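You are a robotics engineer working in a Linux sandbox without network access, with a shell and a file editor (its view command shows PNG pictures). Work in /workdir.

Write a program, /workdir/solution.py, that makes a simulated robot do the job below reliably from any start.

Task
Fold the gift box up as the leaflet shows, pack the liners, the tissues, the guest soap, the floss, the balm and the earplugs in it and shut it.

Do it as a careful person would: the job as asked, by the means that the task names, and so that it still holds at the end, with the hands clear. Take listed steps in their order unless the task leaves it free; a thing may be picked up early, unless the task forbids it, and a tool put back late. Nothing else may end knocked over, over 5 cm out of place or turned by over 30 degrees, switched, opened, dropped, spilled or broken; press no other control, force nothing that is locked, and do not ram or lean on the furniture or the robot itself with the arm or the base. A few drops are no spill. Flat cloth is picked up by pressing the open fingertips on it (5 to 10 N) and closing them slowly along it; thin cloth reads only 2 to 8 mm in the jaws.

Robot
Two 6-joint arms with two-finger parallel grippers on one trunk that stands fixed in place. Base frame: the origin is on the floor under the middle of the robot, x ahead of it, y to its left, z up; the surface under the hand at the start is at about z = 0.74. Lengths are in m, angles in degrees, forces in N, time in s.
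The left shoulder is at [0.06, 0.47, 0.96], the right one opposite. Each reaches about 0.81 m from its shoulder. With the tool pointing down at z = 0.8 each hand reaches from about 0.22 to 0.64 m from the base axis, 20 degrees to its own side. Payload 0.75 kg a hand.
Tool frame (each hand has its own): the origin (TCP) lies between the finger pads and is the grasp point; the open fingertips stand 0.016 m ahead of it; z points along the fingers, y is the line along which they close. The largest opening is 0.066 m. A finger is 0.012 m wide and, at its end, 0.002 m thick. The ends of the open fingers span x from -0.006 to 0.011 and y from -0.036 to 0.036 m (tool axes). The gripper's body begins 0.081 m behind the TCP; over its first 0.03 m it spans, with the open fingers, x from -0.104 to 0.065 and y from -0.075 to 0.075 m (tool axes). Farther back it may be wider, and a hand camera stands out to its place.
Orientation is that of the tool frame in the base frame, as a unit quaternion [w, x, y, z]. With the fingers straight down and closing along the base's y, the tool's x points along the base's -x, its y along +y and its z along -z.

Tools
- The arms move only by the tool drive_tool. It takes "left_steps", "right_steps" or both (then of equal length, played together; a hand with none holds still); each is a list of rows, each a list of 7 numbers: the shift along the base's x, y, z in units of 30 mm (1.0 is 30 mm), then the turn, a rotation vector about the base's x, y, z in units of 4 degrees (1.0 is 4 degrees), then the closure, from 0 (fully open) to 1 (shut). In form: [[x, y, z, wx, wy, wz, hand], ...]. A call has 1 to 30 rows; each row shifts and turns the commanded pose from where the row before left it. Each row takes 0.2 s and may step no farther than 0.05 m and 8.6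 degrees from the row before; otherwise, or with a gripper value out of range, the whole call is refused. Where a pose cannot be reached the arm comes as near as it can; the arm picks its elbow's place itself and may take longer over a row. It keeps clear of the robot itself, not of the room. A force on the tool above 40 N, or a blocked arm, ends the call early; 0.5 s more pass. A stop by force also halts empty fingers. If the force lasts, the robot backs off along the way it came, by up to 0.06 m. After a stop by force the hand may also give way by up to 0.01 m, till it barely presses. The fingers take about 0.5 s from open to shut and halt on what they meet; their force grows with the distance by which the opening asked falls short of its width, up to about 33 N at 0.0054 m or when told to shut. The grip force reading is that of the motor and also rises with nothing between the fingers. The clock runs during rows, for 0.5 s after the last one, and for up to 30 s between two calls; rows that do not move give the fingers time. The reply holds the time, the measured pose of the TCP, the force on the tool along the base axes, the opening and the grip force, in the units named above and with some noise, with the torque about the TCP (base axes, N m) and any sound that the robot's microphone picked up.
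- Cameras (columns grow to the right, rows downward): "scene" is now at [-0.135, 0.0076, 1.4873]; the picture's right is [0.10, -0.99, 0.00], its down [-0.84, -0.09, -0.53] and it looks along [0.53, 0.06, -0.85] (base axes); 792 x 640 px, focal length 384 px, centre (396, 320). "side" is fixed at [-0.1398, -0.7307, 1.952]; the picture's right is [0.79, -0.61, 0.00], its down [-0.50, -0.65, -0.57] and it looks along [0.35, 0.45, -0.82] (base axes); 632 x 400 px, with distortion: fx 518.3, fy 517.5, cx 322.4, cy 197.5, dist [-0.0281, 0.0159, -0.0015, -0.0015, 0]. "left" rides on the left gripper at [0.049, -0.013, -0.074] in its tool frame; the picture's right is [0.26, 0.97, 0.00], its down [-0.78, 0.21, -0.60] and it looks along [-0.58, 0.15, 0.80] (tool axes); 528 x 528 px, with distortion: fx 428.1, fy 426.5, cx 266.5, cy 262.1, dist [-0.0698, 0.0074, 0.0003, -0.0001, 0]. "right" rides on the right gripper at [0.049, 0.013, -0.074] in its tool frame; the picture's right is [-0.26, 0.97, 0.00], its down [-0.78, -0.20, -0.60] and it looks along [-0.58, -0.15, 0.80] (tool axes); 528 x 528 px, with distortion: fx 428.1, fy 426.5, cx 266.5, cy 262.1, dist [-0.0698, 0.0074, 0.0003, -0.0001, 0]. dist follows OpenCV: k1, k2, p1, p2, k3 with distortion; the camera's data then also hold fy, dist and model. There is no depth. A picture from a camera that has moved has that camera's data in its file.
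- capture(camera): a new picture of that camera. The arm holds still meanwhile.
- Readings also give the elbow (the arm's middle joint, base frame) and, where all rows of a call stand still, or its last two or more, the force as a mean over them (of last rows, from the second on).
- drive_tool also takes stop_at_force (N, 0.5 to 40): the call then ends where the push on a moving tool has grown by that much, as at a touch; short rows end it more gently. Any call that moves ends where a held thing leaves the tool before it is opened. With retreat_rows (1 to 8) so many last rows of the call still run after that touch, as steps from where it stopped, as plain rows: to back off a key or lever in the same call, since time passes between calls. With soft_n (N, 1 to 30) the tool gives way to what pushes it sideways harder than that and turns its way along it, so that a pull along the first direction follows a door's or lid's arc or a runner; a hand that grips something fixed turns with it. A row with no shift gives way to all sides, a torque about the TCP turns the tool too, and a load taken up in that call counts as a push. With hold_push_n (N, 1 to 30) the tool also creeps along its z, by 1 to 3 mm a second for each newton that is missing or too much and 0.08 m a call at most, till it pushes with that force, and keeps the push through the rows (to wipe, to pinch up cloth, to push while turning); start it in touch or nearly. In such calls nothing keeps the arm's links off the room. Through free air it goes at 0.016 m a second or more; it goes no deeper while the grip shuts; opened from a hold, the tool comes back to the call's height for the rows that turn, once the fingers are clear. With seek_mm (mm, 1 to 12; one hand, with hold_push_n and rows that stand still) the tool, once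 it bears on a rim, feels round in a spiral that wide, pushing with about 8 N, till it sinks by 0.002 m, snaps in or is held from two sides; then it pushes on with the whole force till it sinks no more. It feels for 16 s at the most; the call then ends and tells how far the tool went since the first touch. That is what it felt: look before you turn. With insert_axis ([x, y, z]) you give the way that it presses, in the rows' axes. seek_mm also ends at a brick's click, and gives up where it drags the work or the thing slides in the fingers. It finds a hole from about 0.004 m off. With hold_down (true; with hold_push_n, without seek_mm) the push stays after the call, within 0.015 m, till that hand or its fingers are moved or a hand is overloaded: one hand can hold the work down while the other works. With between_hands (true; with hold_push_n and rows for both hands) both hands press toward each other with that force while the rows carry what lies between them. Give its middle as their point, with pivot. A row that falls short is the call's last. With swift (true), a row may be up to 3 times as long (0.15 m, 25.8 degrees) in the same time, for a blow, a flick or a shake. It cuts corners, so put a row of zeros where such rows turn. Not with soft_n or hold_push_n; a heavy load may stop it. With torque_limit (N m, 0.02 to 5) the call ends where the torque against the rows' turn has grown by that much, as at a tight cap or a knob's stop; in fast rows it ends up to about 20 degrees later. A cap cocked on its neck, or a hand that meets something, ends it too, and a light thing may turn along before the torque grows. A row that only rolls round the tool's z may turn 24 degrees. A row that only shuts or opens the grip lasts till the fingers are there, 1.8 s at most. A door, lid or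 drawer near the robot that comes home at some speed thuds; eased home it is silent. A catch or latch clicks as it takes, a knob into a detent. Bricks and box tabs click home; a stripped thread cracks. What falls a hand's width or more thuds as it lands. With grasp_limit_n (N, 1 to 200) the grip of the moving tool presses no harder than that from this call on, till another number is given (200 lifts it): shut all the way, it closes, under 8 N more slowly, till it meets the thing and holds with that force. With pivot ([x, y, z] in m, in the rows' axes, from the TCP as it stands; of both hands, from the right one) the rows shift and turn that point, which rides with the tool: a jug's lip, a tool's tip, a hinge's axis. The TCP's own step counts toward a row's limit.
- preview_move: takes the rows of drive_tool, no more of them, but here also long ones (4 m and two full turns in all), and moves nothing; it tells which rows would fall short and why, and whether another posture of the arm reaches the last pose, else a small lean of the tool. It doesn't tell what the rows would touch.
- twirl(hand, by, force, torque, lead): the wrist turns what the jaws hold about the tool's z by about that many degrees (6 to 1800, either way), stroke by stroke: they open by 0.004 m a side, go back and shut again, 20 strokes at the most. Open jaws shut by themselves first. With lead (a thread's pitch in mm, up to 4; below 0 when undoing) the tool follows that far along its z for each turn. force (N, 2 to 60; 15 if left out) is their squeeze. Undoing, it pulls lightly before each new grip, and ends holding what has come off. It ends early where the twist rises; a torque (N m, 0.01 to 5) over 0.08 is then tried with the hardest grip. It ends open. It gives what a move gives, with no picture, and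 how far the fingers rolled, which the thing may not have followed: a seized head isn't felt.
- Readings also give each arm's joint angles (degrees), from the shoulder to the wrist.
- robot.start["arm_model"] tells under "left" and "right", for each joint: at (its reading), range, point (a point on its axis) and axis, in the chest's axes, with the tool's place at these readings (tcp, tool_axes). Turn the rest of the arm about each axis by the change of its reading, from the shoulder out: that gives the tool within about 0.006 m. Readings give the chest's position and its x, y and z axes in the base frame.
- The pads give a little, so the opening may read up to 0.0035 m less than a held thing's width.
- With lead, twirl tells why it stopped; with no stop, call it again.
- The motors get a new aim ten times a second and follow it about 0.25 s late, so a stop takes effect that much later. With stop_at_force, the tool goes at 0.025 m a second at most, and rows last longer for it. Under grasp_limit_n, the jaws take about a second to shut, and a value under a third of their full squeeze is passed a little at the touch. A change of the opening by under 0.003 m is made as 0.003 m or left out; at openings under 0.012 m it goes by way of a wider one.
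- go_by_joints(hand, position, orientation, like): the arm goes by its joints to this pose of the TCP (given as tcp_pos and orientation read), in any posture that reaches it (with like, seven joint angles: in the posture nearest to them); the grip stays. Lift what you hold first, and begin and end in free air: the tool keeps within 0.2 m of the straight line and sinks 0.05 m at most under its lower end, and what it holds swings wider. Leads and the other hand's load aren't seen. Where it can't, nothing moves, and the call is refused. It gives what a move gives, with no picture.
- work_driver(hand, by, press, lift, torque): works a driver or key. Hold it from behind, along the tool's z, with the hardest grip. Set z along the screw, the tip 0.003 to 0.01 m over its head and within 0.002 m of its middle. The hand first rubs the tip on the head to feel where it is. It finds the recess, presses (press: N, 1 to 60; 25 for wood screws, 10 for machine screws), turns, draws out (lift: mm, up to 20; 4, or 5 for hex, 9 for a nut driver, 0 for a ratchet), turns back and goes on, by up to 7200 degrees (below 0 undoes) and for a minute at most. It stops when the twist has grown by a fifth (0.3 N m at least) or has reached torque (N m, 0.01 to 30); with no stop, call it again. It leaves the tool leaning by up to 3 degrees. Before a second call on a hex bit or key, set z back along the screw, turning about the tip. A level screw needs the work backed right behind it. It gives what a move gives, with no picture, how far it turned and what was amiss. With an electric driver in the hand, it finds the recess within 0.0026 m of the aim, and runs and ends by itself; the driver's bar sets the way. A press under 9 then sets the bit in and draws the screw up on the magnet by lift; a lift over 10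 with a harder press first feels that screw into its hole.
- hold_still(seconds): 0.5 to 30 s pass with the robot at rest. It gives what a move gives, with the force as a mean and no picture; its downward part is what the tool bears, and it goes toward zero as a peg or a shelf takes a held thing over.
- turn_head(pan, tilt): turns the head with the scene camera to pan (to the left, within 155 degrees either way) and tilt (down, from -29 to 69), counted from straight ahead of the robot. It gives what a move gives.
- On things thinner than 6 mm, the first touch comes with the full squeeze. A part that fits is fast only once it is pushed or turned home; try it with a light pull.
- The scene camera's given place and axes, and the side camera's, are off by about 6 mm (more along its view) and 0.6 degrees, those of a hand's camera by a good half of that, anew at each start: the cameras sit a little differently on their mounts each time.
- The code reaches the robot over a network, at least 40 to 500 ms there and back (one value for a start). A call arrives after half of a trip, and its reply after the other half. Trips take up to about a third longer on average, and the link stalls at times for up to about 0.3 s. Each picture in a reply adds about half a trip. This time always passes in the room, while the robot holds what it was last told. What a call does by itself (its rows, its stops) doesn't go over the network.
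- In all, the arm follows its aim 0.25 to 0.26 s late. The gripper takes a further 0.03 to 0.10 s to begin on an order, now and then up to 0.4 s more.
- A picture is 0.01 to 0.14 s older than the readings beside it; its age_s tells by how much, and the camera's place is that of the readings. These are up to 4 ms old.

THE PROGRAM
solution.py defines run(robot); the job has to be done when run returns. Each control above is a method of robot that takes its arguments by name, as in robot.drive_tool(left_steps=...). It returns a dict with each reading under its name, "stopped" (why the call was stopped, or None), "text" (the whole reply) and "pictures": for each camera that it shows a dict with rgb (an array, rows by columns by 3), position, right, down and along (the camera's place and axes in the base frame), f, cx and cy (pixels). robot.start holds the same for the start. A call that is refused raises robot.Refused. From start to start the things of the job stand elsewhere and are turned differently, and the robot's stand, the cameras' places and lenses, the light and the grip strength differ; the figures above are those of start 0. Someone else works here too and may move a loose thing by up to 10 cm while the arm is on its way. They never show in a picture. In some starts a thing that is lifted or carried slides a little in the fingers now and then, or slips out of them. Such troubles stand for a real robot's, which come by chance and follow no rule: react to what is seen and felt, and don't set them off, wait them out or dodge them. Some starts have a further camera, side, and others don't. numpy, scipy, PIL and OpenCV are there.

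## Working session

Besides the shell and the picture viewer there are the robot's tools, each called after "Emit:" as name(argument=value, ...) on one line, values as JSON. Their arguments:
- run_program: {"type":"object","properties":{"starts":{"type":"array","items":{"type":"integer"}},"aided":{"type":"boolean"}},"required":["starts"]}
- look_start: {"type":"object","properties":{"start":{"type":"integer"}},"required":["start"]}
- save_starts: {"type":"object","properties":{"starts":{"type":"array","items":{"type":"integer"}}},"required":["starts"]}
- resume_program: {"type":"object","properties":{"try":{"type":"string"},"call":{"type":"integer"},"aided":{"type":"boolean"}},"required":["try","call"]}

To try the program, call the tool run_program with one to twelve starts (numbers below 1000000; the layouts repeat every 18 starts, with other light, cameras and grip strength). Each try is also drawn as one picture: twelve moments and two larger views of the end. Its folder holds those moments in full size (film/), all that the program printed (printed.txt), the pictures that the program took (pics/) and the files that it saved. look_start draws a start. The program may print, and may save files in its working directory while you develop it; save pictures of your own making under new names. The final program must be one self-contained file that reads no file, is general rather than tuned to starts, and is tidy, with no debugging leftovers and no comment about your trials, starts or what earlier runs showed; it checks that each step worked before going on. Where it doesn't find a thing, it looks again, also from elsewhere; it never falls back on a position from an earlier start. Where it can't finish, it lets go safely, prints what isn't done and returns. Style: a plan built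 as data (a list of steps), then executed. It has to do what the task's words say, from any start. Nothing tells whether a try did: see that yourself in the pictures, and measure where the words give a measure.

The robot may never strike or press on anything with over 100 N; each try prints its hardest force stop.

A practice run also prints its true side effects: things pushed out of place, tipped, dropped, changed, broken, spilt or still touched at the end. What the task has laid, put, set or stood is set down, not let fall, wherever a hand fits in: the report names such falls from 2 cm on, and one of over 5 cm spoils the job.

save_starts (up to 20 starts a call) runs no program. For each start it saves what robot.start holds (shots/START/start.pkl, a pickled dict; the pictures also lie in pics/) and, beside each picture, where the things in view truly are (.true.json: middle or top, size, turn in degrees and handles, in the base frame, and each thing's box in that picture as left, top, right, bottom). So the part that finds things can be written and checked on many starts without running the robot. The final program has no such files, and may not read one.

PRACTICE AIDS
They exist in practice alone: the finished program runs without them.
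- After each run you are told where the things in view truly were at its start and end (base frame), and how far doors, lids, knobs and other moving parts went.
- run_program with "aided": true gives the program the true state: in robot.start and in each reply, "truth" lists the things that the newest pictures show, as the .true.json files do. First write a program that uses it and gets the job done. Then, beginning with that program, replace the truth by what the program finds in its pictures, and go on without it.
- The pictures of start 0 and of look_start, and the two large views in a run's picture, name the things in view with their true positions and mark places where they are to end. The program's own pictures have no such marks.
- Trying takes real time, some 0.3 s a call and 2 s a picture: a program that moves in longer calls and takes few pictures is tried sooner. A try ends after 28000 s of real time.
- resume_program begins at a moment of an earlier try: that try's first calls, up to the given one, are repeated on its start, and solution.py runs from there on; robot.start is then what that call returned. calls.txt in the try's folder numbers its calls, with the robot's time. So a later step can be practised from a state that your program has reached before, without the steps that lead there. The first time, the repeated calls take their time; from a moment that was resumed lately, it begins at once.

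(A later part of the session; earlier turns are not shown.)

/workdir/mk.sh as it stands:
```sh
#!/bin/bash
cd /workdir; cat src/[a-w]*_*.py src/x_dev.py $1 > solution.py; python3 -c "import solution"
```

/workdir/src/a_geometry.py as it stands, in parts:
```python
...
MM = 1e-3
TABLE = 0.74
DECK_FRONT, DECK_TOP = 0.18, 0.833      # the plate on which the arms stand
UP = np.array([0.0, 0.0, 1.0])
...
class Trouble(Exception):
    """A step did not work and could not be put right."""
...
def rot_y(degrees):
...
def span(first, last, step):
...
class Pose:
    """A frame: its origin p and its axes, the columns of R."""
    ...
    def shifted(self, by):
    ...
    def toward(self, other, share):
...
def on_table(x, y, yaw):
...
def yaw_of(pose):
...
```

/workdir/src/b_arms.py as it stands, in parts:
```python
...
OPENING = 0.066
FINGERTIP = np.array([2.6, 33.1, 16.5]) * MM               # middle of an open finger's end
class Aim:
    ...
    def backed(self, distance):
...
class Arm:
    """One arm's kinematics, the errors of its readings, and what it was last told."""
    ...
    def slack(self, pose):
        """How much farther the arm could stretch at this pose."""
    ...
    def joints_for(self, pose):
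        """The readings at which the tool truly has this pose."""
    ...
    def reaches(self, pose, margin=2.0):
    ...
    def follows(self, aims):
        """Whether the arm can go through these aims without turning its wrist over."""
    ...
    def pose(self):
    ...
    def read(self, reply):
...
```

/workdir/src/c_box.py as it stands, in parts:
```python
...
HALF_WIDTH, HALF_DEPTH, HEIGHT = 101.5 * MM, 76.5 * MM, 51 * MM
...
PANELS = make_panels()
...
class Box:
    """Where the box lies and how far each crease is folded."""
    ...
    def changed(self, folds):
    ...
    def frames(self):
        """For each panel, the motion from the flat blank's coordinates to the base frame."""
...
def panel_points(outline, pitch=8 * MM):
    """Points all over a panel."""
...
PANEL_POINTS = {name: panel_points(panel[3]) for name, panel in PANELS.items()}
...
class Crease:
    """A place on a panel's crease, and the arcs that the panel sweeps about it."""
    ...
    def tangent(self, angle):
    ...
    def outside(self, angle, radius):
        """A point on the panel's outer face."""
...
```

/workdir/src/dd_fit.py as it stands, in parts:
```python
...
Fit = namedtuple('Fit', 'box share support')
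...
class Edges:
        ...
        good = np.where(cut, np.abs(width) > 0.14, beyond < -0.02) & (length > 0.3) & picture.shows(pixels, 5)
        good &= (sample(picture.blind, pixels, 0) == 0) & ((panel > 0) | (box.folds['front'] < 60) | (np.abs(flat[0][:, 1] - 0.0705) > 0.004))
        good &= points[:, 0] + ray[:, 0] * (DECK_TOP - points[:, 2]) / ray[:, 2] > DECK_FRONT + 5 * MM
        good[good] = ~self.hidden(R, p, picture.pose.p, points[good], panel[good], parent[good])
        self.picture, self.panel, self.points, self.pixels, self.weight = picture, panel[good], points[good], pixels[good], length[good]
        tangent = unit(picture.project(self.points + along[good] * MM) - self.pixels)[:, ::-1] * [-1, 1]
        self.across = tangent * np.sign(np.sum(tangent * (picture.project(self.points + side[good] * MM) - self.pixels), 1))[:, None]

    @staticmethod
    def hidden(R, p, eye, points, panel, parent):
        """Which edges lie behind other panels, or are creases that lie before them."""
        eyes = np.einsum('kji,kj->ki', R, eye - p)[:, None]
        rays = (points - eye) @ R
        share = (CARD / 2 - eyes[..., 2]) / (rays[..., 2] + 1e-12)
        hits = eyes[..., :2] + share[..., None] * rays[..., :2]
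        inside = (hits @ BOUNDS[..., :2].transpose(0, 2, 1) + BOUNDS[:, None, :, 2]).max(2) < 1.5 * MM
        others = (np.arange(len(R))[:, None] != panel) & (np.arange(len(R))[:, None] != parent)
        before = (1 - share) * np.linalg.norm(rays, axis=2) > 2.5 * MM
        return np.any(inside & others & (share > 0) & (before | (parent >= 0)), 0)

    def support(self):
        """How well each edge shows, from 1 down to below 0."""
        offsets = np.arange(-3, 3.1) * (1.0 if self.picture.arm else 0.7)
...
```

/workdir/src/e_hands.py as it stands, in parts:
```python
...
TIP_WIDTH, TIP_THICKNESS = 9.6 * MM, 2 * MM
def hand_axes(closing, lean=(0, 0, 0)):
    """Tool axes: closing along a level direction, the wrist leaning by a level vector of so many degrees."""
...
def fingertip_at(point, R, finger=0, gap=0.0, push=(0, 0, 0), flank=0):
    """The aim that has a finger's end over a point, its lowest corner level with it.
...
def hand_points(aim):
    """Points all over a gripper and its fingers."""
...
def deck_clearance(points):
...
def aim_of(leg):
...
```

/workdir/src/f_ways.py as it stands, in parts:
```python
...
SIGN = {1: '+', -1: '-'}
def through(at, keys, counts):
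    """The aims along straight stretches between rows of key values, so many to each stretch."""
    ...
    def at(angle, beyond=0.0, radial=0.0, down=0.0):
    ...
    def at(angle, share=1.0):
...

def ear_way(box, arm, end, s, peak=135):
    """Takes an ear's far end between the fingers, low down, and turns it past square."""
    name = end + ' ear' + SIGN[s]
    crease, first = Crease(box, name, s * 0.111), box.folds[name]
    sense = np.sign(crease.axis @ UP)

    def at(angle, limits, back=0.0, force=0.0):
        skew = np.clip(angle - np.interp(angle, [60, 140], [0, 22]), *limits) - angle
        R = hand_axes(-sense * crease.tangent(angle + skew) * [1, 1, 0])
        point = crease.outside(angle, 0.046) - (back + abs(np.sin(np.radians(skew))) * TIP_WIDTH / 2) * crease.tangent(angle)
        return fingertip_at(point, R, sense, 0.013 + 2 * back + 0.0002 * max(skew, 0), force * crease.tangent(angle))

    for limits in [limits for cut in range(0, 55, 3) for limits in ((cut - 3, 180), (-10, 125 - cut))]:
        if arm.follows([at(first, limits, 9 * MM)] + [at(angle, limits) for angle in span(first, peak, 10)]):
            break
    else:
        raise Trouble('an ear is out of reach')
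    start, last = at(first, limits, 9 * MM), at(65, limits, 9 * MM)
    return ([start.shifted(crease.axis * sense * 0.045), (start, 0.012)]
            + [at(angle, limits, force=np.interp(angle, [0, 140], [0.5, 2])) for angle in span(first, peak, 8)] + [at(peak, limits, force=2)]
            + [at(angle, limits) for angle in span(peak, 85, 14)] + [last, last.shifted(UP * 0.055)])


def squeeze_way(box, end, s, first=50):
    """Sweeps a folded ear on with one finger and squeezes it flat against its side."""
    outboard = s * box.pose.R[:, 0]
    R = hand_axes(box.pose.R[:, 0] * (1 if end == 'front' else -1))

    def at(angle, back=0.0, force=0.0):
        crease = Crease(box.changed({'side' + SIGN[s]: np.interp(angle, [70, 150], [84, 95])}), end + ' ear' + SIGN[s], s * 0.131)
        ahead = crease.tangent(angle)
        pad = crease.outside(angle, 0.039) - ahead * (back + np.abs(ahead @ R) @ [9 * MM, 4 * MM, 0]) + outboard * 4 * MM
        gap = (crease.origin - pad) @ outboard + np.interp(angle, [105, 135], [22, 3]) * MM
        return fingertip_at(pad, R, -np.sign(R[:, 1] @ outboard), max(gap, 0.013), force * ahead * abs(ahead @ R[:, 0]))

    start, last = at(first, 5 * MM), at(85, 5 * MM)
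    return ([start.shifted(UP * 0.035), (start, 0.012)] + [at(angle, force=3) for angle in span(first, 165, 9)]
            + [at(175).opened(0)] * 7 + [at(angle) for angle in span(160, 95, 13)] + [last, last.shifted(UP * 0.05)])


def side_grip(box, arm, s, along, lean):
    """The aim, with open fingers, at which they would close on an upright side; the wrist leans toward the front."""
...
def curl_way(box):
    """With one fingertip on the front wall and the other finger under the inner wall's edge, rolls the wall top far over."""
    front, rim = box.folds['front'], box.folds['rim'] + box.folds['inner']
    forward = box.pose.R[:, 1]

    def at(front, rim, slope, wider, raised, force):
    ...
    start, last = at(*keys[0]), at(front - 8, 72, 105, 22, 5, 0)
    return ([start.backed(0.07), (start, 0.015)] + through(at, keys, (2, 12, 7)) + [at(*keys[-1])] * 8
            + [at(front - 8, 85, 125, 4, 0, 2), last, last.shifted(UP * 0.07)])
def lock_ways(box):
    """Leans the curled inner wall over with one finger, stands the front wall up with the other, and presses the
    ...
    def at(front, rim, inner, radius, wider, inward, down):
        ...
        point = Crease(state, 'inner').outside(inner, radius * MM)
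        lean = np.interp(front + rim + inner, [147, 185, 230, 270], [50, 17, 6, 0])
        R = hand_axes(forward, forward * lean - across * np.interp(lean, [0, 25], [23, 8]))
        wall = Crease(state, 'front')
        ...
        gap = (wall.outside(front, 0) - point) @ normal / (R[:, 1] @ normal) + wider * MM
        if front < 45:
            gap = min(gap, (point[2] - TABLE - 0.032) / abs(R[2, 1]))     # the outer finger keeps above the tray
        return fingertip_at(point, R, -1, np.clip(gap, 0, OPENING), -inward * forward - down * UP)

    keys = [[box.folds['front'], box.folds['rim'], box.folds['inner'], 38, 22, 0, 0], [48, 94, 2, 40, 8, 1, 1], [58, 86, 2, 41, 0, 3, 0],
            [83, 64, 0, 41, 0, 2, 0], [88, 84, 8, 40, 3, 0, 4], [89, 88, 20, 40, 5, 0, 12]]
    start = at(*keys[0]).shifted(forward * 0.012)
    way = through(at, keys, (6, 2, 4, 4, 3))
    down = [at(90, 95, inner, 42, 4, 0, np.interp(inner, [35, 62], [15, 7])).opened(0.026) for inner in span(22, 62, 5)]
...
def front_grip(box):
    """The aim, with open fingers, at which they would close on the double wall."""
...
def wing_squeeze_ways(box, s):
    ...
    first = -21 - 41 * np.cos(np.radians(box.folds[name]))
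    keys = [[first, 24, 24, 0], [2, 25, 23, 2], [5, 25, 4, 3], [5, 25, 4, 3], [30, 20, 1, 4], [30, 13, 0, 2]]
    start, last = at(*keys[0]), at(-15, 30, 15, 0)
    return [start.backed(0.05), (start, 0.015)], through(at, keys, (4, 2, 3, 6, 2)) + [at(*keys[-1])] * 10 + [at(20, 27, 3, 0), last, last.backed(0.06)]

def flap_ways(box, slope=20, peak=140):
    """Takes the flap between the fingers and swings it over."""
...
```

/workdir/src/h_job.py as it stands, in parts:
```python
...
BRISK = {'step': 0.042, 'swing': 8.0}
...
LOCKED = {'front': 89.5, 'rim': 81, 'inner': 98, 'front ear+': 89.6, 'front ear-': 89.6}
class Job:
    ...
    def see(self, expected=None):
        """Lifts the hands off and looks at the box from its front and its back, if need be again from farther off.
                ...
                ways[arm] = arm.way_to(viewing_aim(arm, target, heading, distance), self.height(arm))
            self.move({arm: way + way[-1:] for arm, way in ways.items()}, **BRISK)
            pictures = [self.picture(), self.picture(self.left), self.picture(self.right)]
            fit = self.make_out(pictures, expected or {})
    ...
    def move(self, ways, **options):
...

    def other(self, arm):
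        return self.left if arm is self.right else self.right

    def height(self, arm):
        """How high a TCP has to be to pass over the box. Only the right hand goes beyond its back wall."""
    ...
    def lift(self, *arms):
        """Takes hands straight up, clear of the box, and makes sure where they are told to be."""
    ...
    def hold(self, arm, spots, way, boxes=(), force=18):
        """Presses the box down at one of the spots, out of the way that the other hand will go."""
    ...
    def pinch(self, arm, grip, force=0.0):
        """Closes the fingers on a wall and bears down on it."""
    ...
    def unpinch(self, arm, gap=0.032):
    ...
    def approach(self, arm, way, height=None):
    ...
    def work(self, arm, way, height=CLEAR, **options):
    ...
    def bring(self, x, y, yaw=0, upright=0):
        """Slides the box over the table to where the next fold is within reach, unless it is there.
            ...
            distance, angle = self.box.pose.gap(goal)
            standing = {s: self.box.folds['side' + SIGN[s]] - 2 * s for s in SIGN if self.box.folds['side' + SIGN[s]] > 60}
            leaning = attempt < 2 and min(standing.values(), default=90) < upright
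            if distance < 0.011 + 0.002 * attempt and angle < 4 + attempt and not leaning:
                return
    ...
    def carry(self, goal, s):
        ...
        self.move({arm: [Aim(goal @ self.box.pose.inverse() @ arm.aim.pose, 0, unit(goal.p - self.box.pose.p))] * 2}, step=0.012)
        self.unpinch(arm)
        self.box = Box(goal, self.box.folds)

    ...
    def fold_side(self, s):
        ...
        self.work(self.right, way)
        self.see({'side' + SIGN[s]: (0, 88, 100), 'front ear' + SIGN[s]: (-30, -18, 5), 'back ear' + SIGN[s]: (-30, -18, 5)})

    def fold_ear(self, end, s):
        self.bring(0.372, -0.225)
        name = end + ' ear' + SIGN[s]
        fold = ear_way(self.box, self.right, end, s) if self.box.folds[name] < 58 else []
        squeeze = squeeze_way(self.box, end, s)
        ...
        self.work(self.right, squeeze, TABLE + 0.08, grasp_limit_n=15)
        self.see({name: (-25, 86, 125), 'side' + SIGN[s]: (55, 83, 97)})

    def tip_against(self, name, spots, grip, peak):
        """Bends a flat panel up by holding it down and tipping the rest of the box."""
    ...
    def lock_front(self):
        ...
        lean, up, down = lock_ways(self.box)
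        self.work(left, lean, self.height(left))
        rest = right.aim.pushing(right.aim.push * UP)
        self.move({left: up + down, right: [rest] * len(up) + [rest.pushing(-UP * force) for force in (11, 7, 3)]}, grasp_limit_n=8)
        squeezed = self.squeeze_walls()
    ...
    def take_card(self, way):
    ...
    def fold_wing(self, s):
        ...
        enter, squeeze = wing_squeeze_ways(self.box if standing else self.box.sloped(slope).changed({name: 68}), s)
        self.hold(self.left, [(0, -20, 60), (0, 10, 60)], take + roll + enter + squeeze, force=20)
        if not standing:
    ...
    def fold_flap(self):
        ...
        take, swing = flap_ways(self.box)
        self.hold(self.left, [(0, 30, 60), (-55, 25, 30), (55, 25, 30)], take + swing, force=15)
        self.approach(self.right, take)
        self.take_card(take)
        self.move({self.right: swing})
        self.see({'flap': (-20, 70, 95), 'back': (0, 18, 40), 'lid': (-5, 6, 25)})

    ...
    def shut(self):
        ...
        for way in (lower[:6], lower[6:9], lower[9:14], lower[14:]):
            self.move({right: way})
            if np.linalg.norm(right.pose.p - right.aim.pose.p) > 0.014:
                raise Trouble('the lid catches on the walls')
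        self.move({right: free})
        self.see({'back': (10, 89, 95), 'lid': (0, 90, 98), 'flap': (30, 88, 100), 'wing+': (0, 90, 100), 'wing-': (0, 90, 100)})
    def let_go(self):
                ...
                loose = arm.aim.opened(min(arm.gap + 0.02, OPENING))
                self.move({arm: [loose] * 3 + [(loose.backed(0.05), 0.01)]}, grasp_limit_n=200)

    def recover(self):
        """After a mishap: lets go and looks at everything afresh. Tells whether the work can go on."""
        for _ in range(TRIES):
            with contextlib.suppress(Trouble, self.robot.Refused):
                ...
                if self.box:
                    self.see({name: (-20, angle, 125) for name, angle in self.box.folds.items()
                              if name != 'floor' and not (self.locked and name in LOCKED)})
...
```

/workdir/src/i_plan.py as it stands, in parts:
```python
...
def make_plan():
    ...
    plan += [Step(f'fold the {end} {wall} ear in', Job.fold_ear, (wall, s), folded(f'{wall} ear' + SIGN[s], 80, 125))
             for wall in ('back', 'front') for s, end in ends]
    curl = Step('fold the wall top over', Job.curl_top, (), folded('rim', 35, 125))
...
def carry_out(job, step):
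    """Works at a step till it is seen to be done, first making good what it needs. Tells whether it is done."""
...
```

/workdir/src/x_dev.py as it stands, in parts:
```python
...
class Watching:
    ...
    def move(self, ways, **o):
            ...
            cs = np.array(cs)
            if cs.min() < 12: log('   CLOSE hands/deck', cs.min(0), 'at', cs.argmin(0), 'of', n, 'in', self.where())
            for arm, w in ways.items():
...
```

```bash
cd /workdir && cp -r src /tmp/src_bak3 && python3 - <<'EOF'
import re
def sub(f, a, b):
    s = open(f).read(); assert s.count(a) == 1, (f, a, s.count(a)); open(f, 'w').write(s.replace(a, b))
H, F = 'src/h_job.py', 'src/f_ways.py'
sub(H, """            self.move({arm: way + way[-1:] for arm, way in ways.items()}, **BRISK)
""", """            ways[self.left][:0] = [self.left.aim] * (len(ways[self.right]) - 1)     # it waits till the right hand has left
            self.move({arm: way + way[-1:] for arm, way in ways.items()}, **BRISK)
""")
sub(H, """        self.see({'side' + SIGN[s]: (0, 88, 100), 'front ear' + SIGN[s]: (-30, -18, 5), 'back ear' + SIGN[s]: (-30, -18, 5)})
""", """        splayed = (-45, -20 - 8 * s, 5)     # the floor bends the ears outward
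        self.see({'side' + SIGN[s]: (0, 90, 102), 'front ear' + SIGN[s]: splayed, 'back ear' + SIGN[s]: splayed})
""")
sub(H, "self.see({name: (-25, 86, 125),", "self.see({name: (-40, 88, 125),")
sub(H, "self.see({name: (-20, angle, 125) for", "self.see({name: (min(angle, 0) - 20, angle, 125) for")
sub(H, """        self.work(left, lean, self.height(left))
""", """        self.work(left, lean, self.height(left))
        self.check_followed(left, 0.009, 'the wall top catches on a finger')
""")
sub(H, """            self.move({right: way})
            if np.linalg.norm(right.pose.p - right.aim.pose.p) > 0.014:
                raise Trouble('the lid catches on the walls')
""", """            self.move({right: way})
            self.check_followed(right, 0.014, 'the lid catches on the walls')
""")
sub(H, """    def other(self, arm):
""", """    @staticmethod
    def check_followed(arm, limit, trouble):
        if np.linalg.norm(arm.pose.p - arm.aim.pose.p) > limit:
            raise Trouble(trouble)

    def other(self, arm):
""")
sub(H, """                self.move({arm: [loose] * 3 + [(loose.backed(0.05), 0.01)]}, grasp_limit_n=200)
""", """                self.move({arm: [loose] * 3 + [(loose.backed(0.05), 0.01)]}, grasp_limit_n=200)
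        if self.box:
            self.lift(self.left, self.right)
            self.move({arm: [arm.aim.shifted([0, 0.06 * arm.side, 0.02])] for arm in self.body.arms.values()})
""")
sub(H, "take + roll + enter + squeeze, force=20)", "take + roll + enter + squeeze, force=25)")
sub(F, "[30, 20, 1, 4], [30, 13, 0, 2]]", "[35, 20, 2, 4], [35, 12, 0, 2]]")
sub(F, "(4, 2, 3, 6, 2)) + [at(*keys[-1])] * 10 + [at(20, 27, 3, 0)", "(4, 2, 3, 7, 2)) + [at(*keys[-1])] * 10 + [at(22, 27, 3, 0)")
sub(F, """        lean = np.interp(front + rim + inner, [147, 185, 230, 270], [50, 17, 6, 0])
""", """        lean = np.interp(front + rim + inner, [147, 185, 230, 270], [50, 17, 6, 0]) - np.interp(front, [48, 58], [8, 0])
""")
sub(F, """        if front < 45:
            gap = min(gap, (point[2] - TABLE - 0.032) / abs(R[2, 1]))     # the outer finger keeps above the tray
""", """        rise = UP - 0.4 * forward       # the outer finger keeps above a plane that rises over the tray
        gap = min(gap, (rise @ (point - box.pose.p) + 0.025) / -(rise @ R[:, 1]))
""")
sub(F, "[48, 94, 2, 40, 8, 1, 1]", "[48, 94, 2, 40, 18, 1, 1]")
sub(F, "way = through(at, keys, (6, 2, 4, 4, 3))", "way = through(at, keys, (6, 3, 4, 4, 3))")
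sub(F, """        return fingertip_at(point, R, sense, 0.013 + 2 * back + 0.0002 * max(skew, 0), force * crease.tangent(angle))
""", """        return fingertip_at(point, R, sense, min(0.013 + 2 * back + (0.0002 + 0.016 * back) * max(skew, 0), OPENING), force * crease.tangent(angle))
""")
sub(F, """    start, last = at(first, limits, 9 * MM), at(65, limits, 9 * MM)
    return ([start.shifted(crease.axis * sense * 0.045), (start, 0.012)]
""", """    start = at(first, limits, (9 + 0.12 * max(limits[0] - first, 0)) * MM).shifted(0.03 * sense * crease.axis * [1, 1, 0])
    last = at(65, limits, 9 * MM)
    return ([start.shifted(UP * 0.045), (start, 0.012)]
""")
EOF
cat > t53.py <<'EOF'
# clearance of the fingers from the card as they come down at an ear; lock path of the outer finger
exec(open('/workdir/off.py').read().split("if __name__")[0])
def fingers(aim):
    out = []
    for s in (1, -1):
        pts = [[x, s * (aim.gap / 2 + y), FINGERTIP[2] - h] for h in np.arange(0, 0.07, 0.002) for x in np.linspace(max(-0.002 - 0.371 * h, -0.018), min(0.0074 + 0.2 * h, 0.018), 8) for y in (0, TIP_THICKNESS + 0.43 * h)]
        out.append(aim.pose(np.array(pts)))
    return out
def card(box):
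    return np.vstack([f(panel_points(PANELS[n][3], 2 * MM)) for n, f in box.frames().items() if 'ear' in n or 'side' in n])
arm = Arm('right')
for end, s in (('back', 1), ('back', -1), ('front', 1), ('front', -1)):
  for yaw in (-4, 4):
    row = []
    for side, ear in itertools.product((79, 92), (-35, -15, 0) if s > 0 else (-20, -10, 0)):
        box = Box(on_table(.372, -.225, yaw), {'side+': side, 'side-': side, end + ' ear' + SIGN[s]: ear})
        w = ear_way(box, arm, end, s); a, b = aim_of(w[0]), aim_of(w[1]); T = cKDTree(card(box))
        c = np.min([[T.query(f)[0].min() / MM - 1.5 for f in fingers(a.toward(b, k / 8))] for k in range(9)], 0)
        row.append('%d/%d: %.0f,%.0f g%.0f d%.0f%s' % (side, ear, *c, b.gap / MM, deck_clearance(hand_points(b)) / MM, '' if arm.follows([a, b]) else '!'))
    print(end, s, yaw, ' | '.join(row))
box = Box(Pose((0, 0, TABLE)), {'front': 12, 'rim': 62})
for w in lock_ways(box):
    print([('%.0f,%.0f>%.0f,%.0f' % (*(aim_of(a).pose([FINGERTIP[0], -aim_of(a).gap / 2, FINGERTIP[2]]) - box.pose.p)[1:] / MM, *(aim_of(a).pose([FINGERTIP[0], aim_of(a).gap / 2, FINGERTIP[2]]) - box.pose.p)[1:] / MM)) for a in w])
EOF
python3 t53.py
```

```text
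back 1 -4 79/-35: 16,9 g52 d232 | 79/-15: 16,9 g38 d222 | 79/0: 13,7 g31 d211 | 92/-35: 15,10 g52 d224 | 92/-15: 19,9 g38 d214 | 92/0: 19,8 g31 d203
back 1 4 79/-35: 16,9 g52 d244 | 79/-15: 16,9 g38 d236 | 79/0: 13,7 g31 d228 | 92/-35: 15,10 g52 d236 | 92/-15: 19,9 g38 d228 | 92/0: 19,8 g31 d219
back -1 -4 79/-20: 9,17 g41 d6 | 79/-10: 9,15 g35 d12 | 79/0: 7,13 g31 d14 | 92/-20: 9,18 g41 d16 | 92/-10: 9,19 g35 d17 | 92/0: 8,19 g31 d20
back -1 4 79/-20: 9,17 g41 d13 | 79/-10: 9,15 g35 d18 | 79/0: 7,13 g31 d24 | 92/-20: 9,18 g41 d23 | 92/-10: 9,19 g35 d28 | 92/0: 8,19 g31 d33
front 1 -4 79/-35: 9,16 g52 d244 | 79/-15: 9,16 g38 d236 | 79/0: 7,13 g31 d228 | 92/-35: 10,15 g52 d236 | 92/-15: 9,19 g38 d228 | 92/0: 8,19 g31 d219
front 1 4 79/-35: 9,16 g52 d232 | 79/-15: 9,16 g38 d222 | 79/0: 7,13 g31 d211 | 92/-35: 10,15 g52 d224 | 92/-15: 9,19 g38 d214 | 92/0: 8,19 g31 d203
front -1 -4 79/-20: 2,9 g66 d8 | 79/-10: 9,8 g64 d10 | 79/0: 13,8 g57 d12 | 92/-20: 1,10 g66 d17 | 92/-10: 8,10 g64 d17 | 92/0: 11,10 g57 d20
front -1 4 79/-20: -1,9 g66 d0 | 79/-10: 4,8 g66 d4 | 79/0: 10,8 g61 d12 | 92/-20: -1,11 g66 d7 | 92/-10: -1,10 g66 d14 | 92/0: 6,10 g63 d16
['151,85>170,69', '151,55>170,39', '129,62>156,38', '118,68>153,37', '107,71>147,35', '95,72>140,32', '84,71>132,28', '74,68>122,25']
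['71,70>114,27', '68,71>106,30', '65,73>98,33', '60,75>94,35', '55,77>90,35', '49,78>86,35', '44,79>82,34', '39,74>82,34', '36,67>82,35', '33,61>82,35', '32,55>82,36', '32,51>83,36', '32,47>83,33', '32,43>83,30']
['44,32>70,27', '45,30>71,25', '46,27>72,23', '47,24>73,21', '48,22>74,19', '50,20>75,17', '51,18>77,16', '53,16>78,14', '54,15>80,13', '51,6>77,6', '51,6>77,6', '51,6>77,6']
```

```bash
cd /workdir && python3 - <<'EOF'
F='src/f_ways.py'; s=open(F).read()
a=s.index('def ear_way'); b=s.index('def squeeze_way')
s=s[:a]+'''def ear_way(box, end, s, peak=135):
    """Takes an ear's far end between the fingers, low down, and turns it past square."""
    name = end + ' ear' + SIGN[s]
    crease, first = Crease(box, name, s * 0.111), box.folds[name]
    rising = np.sign(crease.axis @ UP) * crease.axis
    finger = 1 if name == 'front ear-' else np.sign(crease.axis @ UP)      # that which keeps the wrist within its range

    def at(angle, back=0.0, force=0.0):
        skew = max(-3 - angle, 0) - np.interp(angle, [60, 140], [0, 22])
        R = hand_axes(-finger * crease.tangent(angle + skew) * [1, 1, 0])
        point = crease.outside(angle, 0.046) - (back + abs(np.sin(np.radians(skew))) * TIP_WIDTH / 2) * crease.tangent(angle)
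        return fingertip_at(point, R, finger, 0.013 + 2 * back + 0.0003 * max(skew, 0), force * crease.tangent(angle))

    start, last = at(first, (9 - 0.1 * min(first, 0)) * MM).shifted(0.03 * rising * [1, 1, 0]), at(65, 9 * MM)
    return ([start.shifted(UP * 0.045), (start, 0.012)]
            + [at(angle, force=np.interp(angle, [0, 140], [0.5, 2])) for angle in span(first, peak, 8)] + [at(peak, force=2)]
            + [at(angle) for angle in span(peak, 85, 14)] + [last, last.shifted(UP * 0.055)])


'''+s[b:]
open(F,'w').write(s)
H='src/h_job.py'; s=open(H).read(); s=s.replace("ear_way(self.box, self.right, end, s)","ear_way(self.box, end, s)"); open(H,'w').write(s)
s=open('t53.py').read().replace("ear_way(box, arm, end, s)","ear_way(box, end, s)").replace("'' if arm.follows([a, b]) else '!'","' j%.0f..%.0f' % (arm.joints_for(b.pose)[5], arm.joints_for(aim_of(w[-7]).pose)[5]) + ('' if arm.follows([aim_of(x) for x in w]) else '!')").split("box = Box(Pose((0")[0]
s=s.replace("(-35, -15, 0) if s > 0 else (-20, -10, 0)","(-35, 0) if s > 0 else (-20, 0)")
open('t53.py','w').write(s)
EOF
python3 t53.py
```

```text
back 1 -4 79/-35: 13,9 g48 d234 j-71..56 | 79/0: 13,7 g31 d211 j-69..56 | 92/-35: 12,9 g48 d226 j-71..56 | 92/0: 19,8 g31 d203 j-69..56
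back 1 4 79/-35: 13,9 g48 d246 j-78..49 | 79/0: 13,7 g31 d228 j-76..49 | 92/-35: 12,9 g48 d238 j-78..49 | 92/0: 19,8 g31 d219 j-76..49
back -1 -4 79/-20: 9,16 g40 d6 j-46..-158 | 79/0: 7,13 g31 d14 j-52..-158 | 92/-20: 9,17 g40 d16 j-47..-159 | 92/0: 8,19 g31 d20 j-53..-159
back -1 4 79/-20: 9,16 g40 d12 j-59..-168 | 79/0: 7,13 g31 d24 j-65..-168 | 92/-20: 9,17 g40 d23 j-60..-169 | 92/0: 8,19 g31 d33 j-66..-169
front 1 -4 79/-35: 9,13 g48 d246 j134..16 | 79/0: 7,13 g31 d228 j134..16 | 92/-35: 9,12 g48 d238 j135..15 | 92/0: 8,19 g31 d219 j135..15
front 1 4 79/-35: 9,13 g48 d234 j129..9 | 79/0: 7,13 g31 d211 j128..9 | 92/-35: 9,12 g48 d226 j129..9 | 92/0: 8,19 g31 d203 j129..9
front -1 -4 79/-20: 8,16 g40 d12 j-28..77 | 79/0: 7,13 g31 d24 j-26..77 | 92/-20: 8,19 g40 d23 j-29..77 | 92/0: 8,19 g31 d33 j-27..77
front -1 4 79/-20: 8,16 g40 d5 j-35..69 | 79/0: 7,13 g31 d14 j-33..69 | 92/-20: 8,19 g40 d15 j-36..69 | 92/0: 8,19 g31 d20 j-34..69
```

```bash
cd /workdir && python3 - <<'EOF'
F='src/f_ways.py'; s=open(F).read()
a=s.index('def ear_way'); b=s.index('def squeeze_way')
s=s[:a]+'''def ear_way(box, arm, end, s, peak=135):
    """Takes an ear's far end between the fingers, low down, and turns it past square."""
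    name = end + ' ear' + SIGN[s]
    crease, first = Crease(box, name, s * 0.111), box.folds[name]
    sense = np.sign(crease.axis @ UP)
    finger = 1 if name == 'front ear-' else sense       # the one that keeps the wrist within its range

    def at(angle, back=0.0, force=0.0):
        skew = np.interp(angle, [-3, 60, 140], [-3, 60, utmost]) - angle
        R = hand_axes(-finger * crease.tangent(angle + skew) * [1, 1, 0])
        point = crease.outside(angle, 0.046) - (back + abs(np.sin(np.radians(skew))) * TIP_WIDTH / 2) * crease.tangent(angle)
        return fingertip_at(point, R, finger, 0.013 + 2 * back + 0.0003 * max(skew, 0), force * crease.tangent(angle))

    for utmost in range(118, 90, -3):
        if arm.follows([at(peak)]):
            break
    start, last = at(first, (9 - 0.1 * min(first, 0)) * MM).shifted(0.03 * sense * crease.axis * [1, 1, 0]), at(65, 9 * MM)
    return ([start.shifted(UP * 0.045), (start, 0.012)]
            + [at(angle, force=np.interp(angle, [0, 140], [0.5, 2])) for angle in span(first, peak, 8)] + [at(peak, force=2)]
            + [at(angle) for angle in span(peak, 85, 14)] + [last, last.shifted(UP * 0.055)])


'''+s[b:]
open(F,'w').write(s)
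H='src/h_job.py'; s=open(H).read(); s=s.replace("ear_way(self.box, end, s)","ear_way(self.box, self.right, end, s)")
s=s.replace("""        self.bring(0.372, -0.225)
        name = end""","""        self.bring(0.372 - 0.01 * s, -0.222)
        name = end""")
open(H,'w').write(s)
P='src/i_plan.py'; s=open(P).read()
s=s.replace("for wall in ('back', 'front') for s, end in ends]","for s, end in ends[::-1] for wall in ('back', 'front')]"); open(P,'w').write(s)
EOF
cat > mc.py <<'EOF'
# Monte Carlo of the plan offline: python3 mc.py seed0 seed1 first last
exec(open('/workdir/off.py').read().split("if __name__")[0])
import collections
class Noisy(FakeJob):
    def make_out(s, p, e):
        r = s.rng; b = s.box.changed({k: np.clip(v[1] + r.normal(0, 1 if v[1] > 85 else 3.5) - 3 * (k.startswith('side') and v[1] == 83), v[0], v[2]) for k, v in e.items()})
        b.pose = on_table(*(b.pose.p[:2] + r.normal([0, .004 * bool(e)], .0025 + .002 * bool(e))), yaw_of(b.pose) + r.normal(0, 1 + bool(e)))
        return Fit(b, 1, 1)
def main():
    global log
    s0, s1, first, last = map(int, sys.argv[1:5]); stats = collections.defaultdict(list)
    for seed in range(s0, s1):
        j = Noisy(seed % 18); j.rng = r = np.random.default_rng(seed)
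        for a in (j.left, j.right): a.errors[:6] = r.normal(0, [.7, .7, 1, 2, 2, 2])
        for k, step in list(enumerate(make_plan()))[1:last]:
            j.check = k >= first
            def log(*a):
                t = ' '.join(map(str, a))
                if k >= first: stats[k, re.sub(r'\[[^\]]*\]|\d+', '', t)].append((seed, re.findall(r'\[[^\]]*\]', t)[:2]))
            globals()['log'] = globals()['print'] = log
            ok = carry_out(j, step); del globals()['print']
            if not ok: stats[k, 'FAILED'].append((seed, '')); break
    for (k, t), v in sorted(stats.items()):
        seen = {}
        for sd, x in v: seen.setdefault(sd, x)
        print(k, ' '.join(t.split()), len(seen), '/', s1 - s0, ' '.join('%d:%s' % (sd, ''.join(x).replace('  ', ' ')) for sd, x in list(seen.items())[:6]))
main()
EOF
(time python3 mc.py 0 12 1 12 > /tmp/mc1.txt 2>&1) 2>&1 | grep real & (python3 mc.py 12 24 1 12 > /tmp/mc2.txt 2>&1); wait; cat /tmp/mc1.txt /tmp/mc2.txt | cut -c1-260
```

```text
real	1m14.817s
1 CLOSE hands/deck at of in pry_side/bring/drag 1 / 12 2:[100  8 95][0 4 0]
1 CLOSE hands/deck at of in pry_side/bring/see/lift 1 / 12 2:[100 10 100][0 0 0]
4 CLOSE hands/deck at of in fold_side/bring/carry/pinch 1 / 12 2:[100 169 10][0 0 5]
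5 CLOSE hands/deck at of in fold_ear/bring/carry/pinch 1 / 12 4:[100 169 10][0 0 5]
6 CLOSE hands/deck at of in fold_ear/work/against 4 / 12 2:[11 19 60][6 1 0] 3:[24 10 47][9 1 0] 5:[ 9 23 43][9 1 0] 9:[ 6 31 44][9 1 0]
10 UNREACHABLE right of in main/curl_top 4 / 12 0:[0] 1:[0] 2:[0] 8:[0]
10 UNREACHABLE right of in main/curl_top/approach 4 / 12 0:[4] 1:[4] 2:[4] 8:[4]
11 CLOSE hands/deck at of in lock_front/bring/carry/pinch 7 / 12 0:[100  0 100][0 5 0] 2:[100  0 100][0 5 0] 3:[100  0 100][0 5 0] 4:[100  0 100][0 5 0] 5:[100  0 100][0 5 0] 7:[100  0 100][0 5 0]
11 CLOSE hands/deck at of in lock_front/bring/carry/unpinch 10 / 12 0:[100  0 100][0 1 0] 1:[100  0 100][0 1 0] 2:[100  0 100][0 1 0] 3:[100  0 100][0 1 0] 4:[100  0 100][0 1 0] 5:[100  0 100][0 1 0]
11 CLOSE hands/deck at of in main/lock_front/squeeze_walls 12 / 12 0:[ 11 46 100][2 2 0] 1:[ 11 49 100][2 2 0] 2:[ 11 49 100][2 2 0] 3:[ 11 51 100][2 2 0] 4:[ 11 51 100][2 2 0] 5:[ 11 50 100][2 2 0]
1 CLOSE hands/deck at of in pry_side/bring/drag 1 / 12 20:[100  8 95][0 4 0]
1 CLOSE hands/deck at of in pry_side/bring/see/lift 1 / 12 20:[100 10 100][0 0 0]
5 CLOSE hands/deck at of in fold_ear/bring/carry/pinch 4 / 12 14:[100 169  7][0 0 5] 16:[100 169  9][0 0 5] 21:[100 169 10][0 0 5] 22:[100 169 11][0 0 5]
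6 CLOSE hands/deck at of in fold_ear/work/against 2 / 12 15:[ 9 30 34][9 1 0] 20:[25 8 43][9 1 0]
10 UNREACHABLE right of in main/curl_top 4 / 12 17:[0] 19:[0] 20:[0] 22:[0]
10 UNREACHABLE right of in main/curl_top/approach 4 / 12 17:[4] 19:[4] 20:[4] 22:[4]
11 CLOSE hands/deck at of in lock_front/bring/carry/pinch 6 / 12 12:[100  0 100][0 5 0] 14:[100  0 100][0 5 0] 18:[100  0 100][0 5 0] 20:[100  0 100][0 5 0] 21:[100  0 100][0 5 0] 23:[100  0 100][0 5 0]
11 CLOSE hands/deck at of in lock_front/bring/carry/unpinch 9 / 12 12:[100  0 100][0 1 0] 13:[100  0 100][0 1 0] 14:[100  0 100][0 1 0] 15:[100  0 100][0 1 0] 18:[100  0 100][0 1 0] 20:[100  0 100][0 1 0]
11 CLOSE hands/deck at of in main/lock_front/squeeze_walls 12 / 12 12:[ 11 53 100][2 2 0] 13:[ 11 44 100][2 2 0] 14:[ 11 50 100][2 2 0] 15:[ 11 54 100][2 2 0] 16:[ 11 51 100][2 2 0] 17:[ 11 48 100][2 2 0]
```

```bash
cd /workdir && python3 - <<'EOF'
def sub(f, a, b):
    s = open(f).read(); assert s.count(a) == 1, (f, a, s.count(a)); open(f, 'w').write(s.replace(a, b))
H, F = 'src/h_job.py', 'src/f_ways.py'
sub(F, """    finger = 1 if name == 'front ear-' else sense       # the one that keeps the wrist within its range
""", """    finger = 1 if name == 'front ear-' else sense       # the one that keeps the wrist within its range
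    lean = [0, 16, 16, 0] if finger != sense else [0] * 4       # keeps the depth camera off the other hand
""")
sub(F, "R = hand_axes(-finger * crease.tangent(angle + skew) * [1, 1, 0])", "R = hand_axes(-finger * crease.tangent(angle + skew) * [1, 1, 0]) @ rot_y(-np.interp(angle, [0, 25, 70, 105], lean))")
sub(H, """            standing = {s: self.box.folds['side' + SIGN[s]] - 2 * s for s in SIGN if self.box.folds['side' + SIGN[s]] > 60}
""", """            standing = {s: self.box.folds['side' + SIGN[s]] - 2 * s for s in SIGN
                        if self.box.folds['side' + SIGN[s]] > 60 and self.box.pose([s * HALF_WIDTH, 0, 0])[0] > DECK_FRONT + 0.065}
""")
sub(H, """        self.unpinch(arm)
        self.box = Box(goal""", """        self.unpinch(arm, 0.018)
        self.box = Box(goal""")
EOF
cat > t54.py <<'EOF'
exec(open('/workdir/off.py').read().split("if __name__")[0])
arm = Arm('right')
box = Box(on_table(.382, -.222, 0), {'side+': 88, 'side-': 84, 'front ear-': -12})
for a in ear_way(box, arm, 'front', -1)[::3]:
    a = aim_of(a); print(a.pose.p / MM, a.pose([-.104, 0, -.081]) / MM, a.pose([.065, 0, -.062]) / MM, arm.joints_for(a.pose))
for x, y, yaw, front in ((.372, -.225, 0, 30), (.372, -.215, 4, 30), (.38, -.215, -4, 33), (.362, -.235, 0, 25)):
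    box = Box(on_table(x, y, yaw), {'side+': 88, 'side-': 84, 'front': front}); w = curl_way(box)
    print([(arm.joints_for(aim_of(a).pose).round(), round(arm.slack(aim_of(a).pose) / MM)) for a in w[:3]], aim_of(w[0]).pose.p)
EOF
python3 t54.py
```

```text
[ 272.6 -102.5  810.2] [267.2   1.3 891.2] [ 276.1 -167.5  872.2] [ 59.9  27.5 101.5  -0.   51.  -33.1]
[281.1 -99.8 766.9] [275.6   4.1 847.9] [ 284.5 -164.7  828.9] [ 59.2  33.8 100.5  -0.   45.7 -33.9]
[ 298.8 -107.5  770. ] [326.4 -27.5 871.1] [ 273.8 -179.9  817. ] [ 55.1  29.1 110.2   6.8  29.1 -21.4]
[ 312.5 -119.3  772. ] [364.8 -61.9 878.5] [ 259.  -178.1  813.6] [ 55.2  27.4 114.2  -5.4  22.6  12.2]
[ 321.4 -134.6  773.1] [ 391.2 -100.6  879.7] [ 249.9 -169.5  814.8] [ 55.8  27.1 114.4 -18.4  25.7  45.5]
[ 326.6 -151.6  773.1] [ 418.  -136.7  867. ] [ 255.  -163.2  826.1] [ 52.5  28.6 109.6  -8.6  36.6  50. ]
[ 324.7 -169.9  772. ] [ 427.8 -183.5  853. ] [ 260.3 -161.4  834. ] [ 48.6  29.1 108.5   0.   42.4  56.1]
[ 313.8 -185.8  771.1] [ 408.6 -228.5  852.1] [ 254.5 -159.1  833.1] [ 48.2  26.8 113.3   0.   39.9  72.5]
[ 320.5 -177.7  771.7] [ 420.8 -205.   852.7] [ 257.7 -160.6  833.7] [ 48.3  28.  110.7  -0.   41.3  63.5]
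[ 326.2 -148.8  773.2] [ 414.1 -130.4  869.7] [ 253.7 -164.   824.1] [ 53.2  28.3 110.4 -10.6  34.9  49.8]
[(array([ 59.,  63.,  34., -14., 107.,  58.]), 12), (array([ 57.,  59.,  54., -14.,  91.,  60.]), 41), (array([ 57.,  59.,  55., -14.,  90.,  60.]), 43)] [ 0.4 -0.1  0.8]
[(array([ 61.,  62.,  35., -15., 105.,  56.]), 13), (array([ 59.,  59.,  54., -15.,  90.,  58.]), 42), (array([ 59.,  58.,  55., -15.,  89.,  58.]), 44)] [ 0.4 -0.   0.8]
[(array([ 57.,  67.,  24., -14., 112.,  59.]), -8), (array([ 56.,  64.,  42., -13.,  97.,  61.]), 22), (array([ 56.,  64.,  43., -13.,  96.,  61.]), 24)] [ 0.4 -0.   0.8]
[(array([ 60.,  59.,  42., -14., 102.,  59.]), 22), (array([ 58.,  57.,  59., -14.,  88.,  61.]), 51), (array([ 58.,  56.,  60., -14.,  87.,  61.]), 53)] [ 0.4 -0.1  0.8]
```

```bash
cd /workdir && python3 - <<'EOF'
def sub(f, a, b):
    s = open(f).read(); assert s.count(a) == 1, (f, a, s.count(a)); open(f, 'w').write(s.replace(a, b))
H, F = 'src/h_job.py', 'src/f_ways.py'
sub(F, "[0, 16, 16, 0]", "[0, 13, 13, 0]")
sub(F, "return ([start.backed(0.07), (start, 0.015)] + through(at, keys, (2, 12, 7))", "return ([start.backed(0.03), (start, 0.015)] + through(at, keys, (2, 12, 7))")
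sub(H, """        self.bring(0.372, -0.225)
        self.tip_against('front'""", """        self.bring(0.365, -0.225)
        self.tip_against('front'""")
sub(H, "self.bring(0.372 - 0.01 * s, -0.222)", "self.bring(0.373 - 0.008 * s, -0.222)")
EOF
(python3 mc.py 0 12 1 99 > /tmp/mc1.txt 2>&1) & (python3 mc.py 12 24 1 99 > /tmp/mc2.txt 2>&1); wait; cat /tmp/mc1.txt /tmp/mc2.txt | cut -c1-230
```

```text
1 CLOSE hands/deck at of in pry_side/bring/drag 1 / 12 2:[100  8 95][0 4 0]
1 CLOSE hands/deck at of in pry_side/bring/see/lift 1 / 12 2:[100 10 100][0 0 0]
4 CLOSE hands/deck at of in fold_side/bring/carry/pinch 1 / 12 2:[100 169 10][0 0 5]
5 CLOSE hands/deck at of in fold_ear/bring/carry/pinch 1 / 12 4:[100 169 10][0 0 5]
6 CLOSE hands/deck at of in fold_ear/work/against 1 / 12 3:[45 10 56][9 1 0]
11 CLOSE hands/deck at of in lock_front/bring/carry/unpinch 10 / 12 0:[100  3 100][0 1 0] 1:[100  3 100][0 1 0] 2:[100  3 100][0 1 0] 3:[100  3 100][0 1 0] 4:[100  3 100][0 1 0] 5:[100  3 100][0 1 0]
11 CLOSE hands/deck at of in main/lock_front/squeeze_walls 12 / 12 0:[ 11 49 100][2 2 0] 1:[ 11 53 100][2 2 0] 2:[ 11 48 100][2 2 0] 3:[ 11 51 100][2 2 0] 4:[ 11 48 100][2 2 0] 5:[ 11 50 100][2 2 0]
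14 CLOSE hands/deck at of in main/fold_wing 2 / 12 6:[100 11 100][0 6 0] 7:[100  9 100][0 6 0]
15 CLOSE hands/deck at of in main/fold_flap 10 / 12 0:[ 9 37 90][24 0 24] 1:[10 40 82][24 0 24] 3:[ 9 31 100][24 0 0] 4:[ 9 41 88][24 0 24] 5:[ 7 131 95][24 0 24] 6:[10 38 98][24 0 24]
1 CLOSE hands/deck at of in pry_side/bring/drag 1 / 12 20:[100  8 95][0 4 0]
1 CLOSE hands/deck at of in pry_side/bring/see/lift 1 / 12 20:[100 10 100][0 0 0]
5 CLOSE hands/deck at of in fold_ear/bring/carry/pinch 4 / 12 14:[100 169  7][0 0 5] 16:[100 169  9][0 0 5] 21:[100 169 10][0 0 5] 22:[100 169 11][0 0 5]
6 CLOSE hands/deck at of in fold_ear/work/against 1 / 12 20:[47 8 52][9 1 0]
11 CLOSE hands/deck at of in lock_front/bring/carry/unpinch 9 / 12 12:[100  3 100][0 1 0] 13:[100  3 100][0 1 0] 14:[100  3 100][0 1 0] 15:[100  3 100][0 1 0] 18:[100  3 100][0 1 0] 20:[100  3 100][0 1 0]
11 CLOSE hands/deck at of in main/lock_front/squeeze_walls 12 / 12 12:[ 11 51 100][2 2 0] 13:[ 11 44 100][2 2 0] 14:[ 11 51 100][2 2 0] 15:[ 11 54 100][2 2 0] 16:[ 11 51 100][2 2 0] 17:[ 11 48 100][2 2 0]
14 CLOSE hands/deck at of in main/fold_wing 2 / 12 15:[100 10 100][0 6 0] 18:[100  8 100][0 6 0]
15 CLOSE hands/deck at of in main/fold_flap 9 / 12 12:[ 9 38 94][24 0 24] 14:[10 36 96][24 0 24] 15:[10 39 89][24 0 24] 16:[ 9 38 90][24 0 24] 18:[ 9 39 91][24 0 24] 19:[11 38 91][24 0 24]
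```

```bash
cd /workdir && python3 - <<'EOF'
def sub(f, a, b):
    s = open(f).read(); assert s.count(a) == 1, (f, a, s.count(a)); open(f, 'w').write(s.replace(a, b))
H, F = 'src/h_job.py', 'src/f_ways.py'
sub(H, """        self.hold(self.left, [(0, 30, 60), (-55, 25, 30), (55, 25, 30)], take + swing, force=15)
        self.approach(self.right, take)
        self.take_card(take)
        self.move({self.right: swing})
""", """        self.pinch(self.left, front_grip(self.box), 10)
        self.approach(self.right, take)
        self.take_card(take)
        self.move({self.right: swing})
        self.unpinch(self.left)
""")
s=open('src/x_dev.py').read(); s=s.replace("if cs.min() < 12:", "if cs[:, 0].min() < 22 or cs.min() < 8:"); open('src/x_dev.py','w').write(s)
EOF
(python3 mc.py 0 9 1 99 > /tmp/mc1.txt 2>&1) & (python3 mc.py 9 18 1 99 > /tmp/mc2.txt 2>&1); wait; cat /tmp/mc1.txt /tmp/mc2.txt | cut -c1-230
```

```text
11 CLOSE hands/deck at of in lock_front/bring/carry/unpinch 8 / 9 0:[100  3 100][0 1 0] 1:[100  3 100][0 1 0] 2:[100  3 100][0 1 0] 3:[100  3 100][0 1 0] 4:[100  3 100][0 1 0] 5:[100  3 100][0 1 0]
11 CLOSE hands/deck at of in main/lock_front 9 / 9 0:[ 16 50 100][23 23 0] 1:[ 16 54 100][23 0 0] 2:[ 16 49 100][23 23 0] 3:[ 16 52 100][23 23 0] 4:[ 16 49 100][23 23 0] 5:[ 16 51 100][23 23 0]
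11 CLOSE hands/deck at of in main/lock_front/squeeze_walls 9 / 9 0:[ 12 50 100][0 0 0] 1:[ 12 54 100][0 0 0] 2:[ 12 49 100][0 0 0] 3:[ 12 51 100][0 0 0] 4:[ 12 48 100][0 0 0] 5:[ 12 50 100][0 0 0]
15 CLOSE hands/deck at of in main/fold_flap 9 / 9 0:[ 3 119 90][23 0 24] 1:[ 3 120 82][23 0 24] 2:[ 4 119 84][24 0 24] 3:[ 4 112 100][23 0 0] 4:[ 3 124 88][23 0 24] 5:[ 3 123 95][23 0 24]
5 CLOSE hands/deck at of in fold_ear/bring/carry/pinch 1 / 9 14:[100 169  7][0 0 5]
11 CLOSE hands/deck at of in lock_front/bring/carry/unpinch 6 / 9 10:[100  3 100][0 1 0] 11:[100  3 100][0 1 0] 12:[100  3 100][0 1 0] 13:[100  3 100][0 1 0] 14:[100  3 100][0 1 0] 15:[100  3 100][0 1 0]
11 CLOSE hands/deck at of in main/lock_front 9 / 9 9:[ 16 51 100][23 23 0] 10:[ 16 52 100][23 23 0] 11:[ 16 54 100][23 23 0] 12:[ 16 52 100][23 23 0] 13:[ 16 45 100][23 23 0] 14:[ 16 52 100][23 23 0]
11 CLOSE hands/deck at of in main/lock_front/squeeze_walls 9 / 9 9:[ 12 50 100][0 0 0] 10:[ 12 51 100][0 0 0] 11:[ 12 54 100][0 0 0] 12:[ 12 51 100][0 0 0] 13:[ 12 45 100][0 0 0] 14:[ 12 51 100][0 0 0]
15 CLOSE hands/deck at of in main/fold_flap 9 / 9 9:[ 4 120 74][24 0 24] 10:[ 4 117 84][23 0 24] 11:[ 3 114 100][23 0 0] 12:[ 3 120 94][23 0 24] 13:[ 3 118 86][23 0 24] 14:[ 3 117 96][23 0 24]
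15 UNREACHABLE left of in fold_flap/see/lift 2 / 9 9:[0, 1] 17:[0, 1]
15 UNREACHABLE left of in main/fold_flap/pinch 2 / 9 9:[3, 4, 5, 6, 7, 8, 9, 10] 17:[4, 5, 6, 7, 8, 9, 10]
15 UNREACHABLE left of in main/fold_flap/see 2 / 9 9:[0, 1, 2, 3, 4] 17:[0, 1, 2, 3]
15 UNREACHABLE left of in main/fold_flap/unpinch 2 / 9 9:[0, 1, 2, 3, 4] 17:[0, 1, 2, 3, 4]
```

```bash
cd /workdir && sed -i 's/self.pinch(self.left, front_grip(self.box), 10)/self.pinch(self.left, side_grip(self.box, self.left, -1, 0.0, 35), 8)/' src/h_job.py && cat > t55.py <<'EOF'
exec(open('/workdir/off.py').read().split("if __name__")[0])
L = Arm('left')
for y in (-.13, -.15):
  box = Box(on_table(.397, y, 0), {'side+': 90, 'side-': 90, **LOCKED, 'back': 28, 'lid': 0, 'wing+': 90, 'wing-': 90, 'back ear+': 90, 'back ear-': 90})
  take, swing = flap_ways(box); T = cKDTree(np.vstack([hand_points(aim_of(a)) for a in take + swing]))
  fr = box.frames(); C = cKDTree(np.vstack([fr[n](PANEL_POINTS[n]) for n in ('front', 'rim', 'inner', 'front ear-')]))
  for along, lean in itertools.product((-.02, 0, .02), (25, 35, 45)):
    g = side_grip(box, L, -1, along, lean); P = hand_points(g)
    print(y, along, lean, 'hand %.0f card %.0f deck %.0f' % (T.query(P)[0].min() / MM, C.query(P)[0].min() / MM, deck_clearance(P) / MM), L.joints_for(g.pose).round(), L.reaches(g.pose))
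EOF
python3 t55.py
```

```text
-0.13 -0.02 25 hand 6 card 35 deck 42 [ 66.  61.  47.  13.  50. 149.] True
-0.13 -0.02 35 hand 9 card 23 deck 40 [ 65.  55.  62.  27.  33. 136.] True
-0.13 -0.02 45 hand 23 card 14 deck 40 [ 63.  53.  72.  56.  23. 107.] True
-0.13 0 25 hand 13 card 33 deck 42 [ 65.  56.  57.  15.  45. 147.] True
-0.13 0 35 hand 27 card 24 deck 40 [ 64.  52.  70.  30.  30. 131.] True
-0.13 0 45 hand 40 card 13 deck 40 [62. 50. 78. 63. 22. 98.] True
-0.13 0.02 25 hand 31 card 15 deck 42 [ 64.  52.  65.  16.  41. 144.] True
-0.13 0.02 35 hand 41 card 7 deck 40 [ 63.  48.  76.  34.  28. 126.] True
-0.13 0.02 45 hand 45 card 4 deck 40 [61. 47. 84. 71. 21. 89.] True
-0.15 -0.02 25 hand 6 card 35 deck 42 [ 67.  68.  33.  12.  56. 152.] True
-0.15 -0.02 35 hand 9 card 23 deck 40 [ 65.  59.  53.  23.  37. 140.] True
-0.15 -0.02 45 hand 23 card 14 deck 40 [ 64.  56.  65.  48.  24. 115.] True
-0.15 0 25 hand 13 card 33 deck 42 [ 66.  61.  47.  13.  50. 149.] True
-0.15 0 35 hand 27 card 24 deck 40 [ 65.  55.  62.  27.  33. 136.] True
-0.15 0 45 hand 40 card 13 deck 40 [ 63.  53.  72.  56.  23. 107.] True
-0.15 0.02 25 hand 31 card 15 deck 42 [ 65.  56.  57.  15.  45. 147.] True
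-0.15 0.02 35 hand 41 card 7 deck 40 [ 64.  52.  70.  30.  30. 131.] True
-0.15 0.02 45 hand 45 card 4 deck 40 [62. 50. 78. 63. 22. 98.] True
```

```bash
cd /workdir && sed -i 's/self.pinch(self.left, side_grip(self.box, self.left, -1, 0.0, 35), 8)/self.pinch(self.left, side_grip(self.box, self.left, -1, 0.005, 35), 8)/' src/h_job.py && sed -i "s/| grep -v 'an arm was stopped' /| sed -e 's\/an arm was stopped\/STOP\/' /" lg && python3 off.py 2,9 12 2>&1 | grep -v "^==.*ok" | cut -c1-200; ./mk.sh exp.py; python3 -c "import ast;ast.parse(open('solution.py').read())"
```

```text
######## layout 2
rows 4029 calls 265 time 1044.3000000000002
######## layout 9
rows 4027 calls 265 time 1043.9
```

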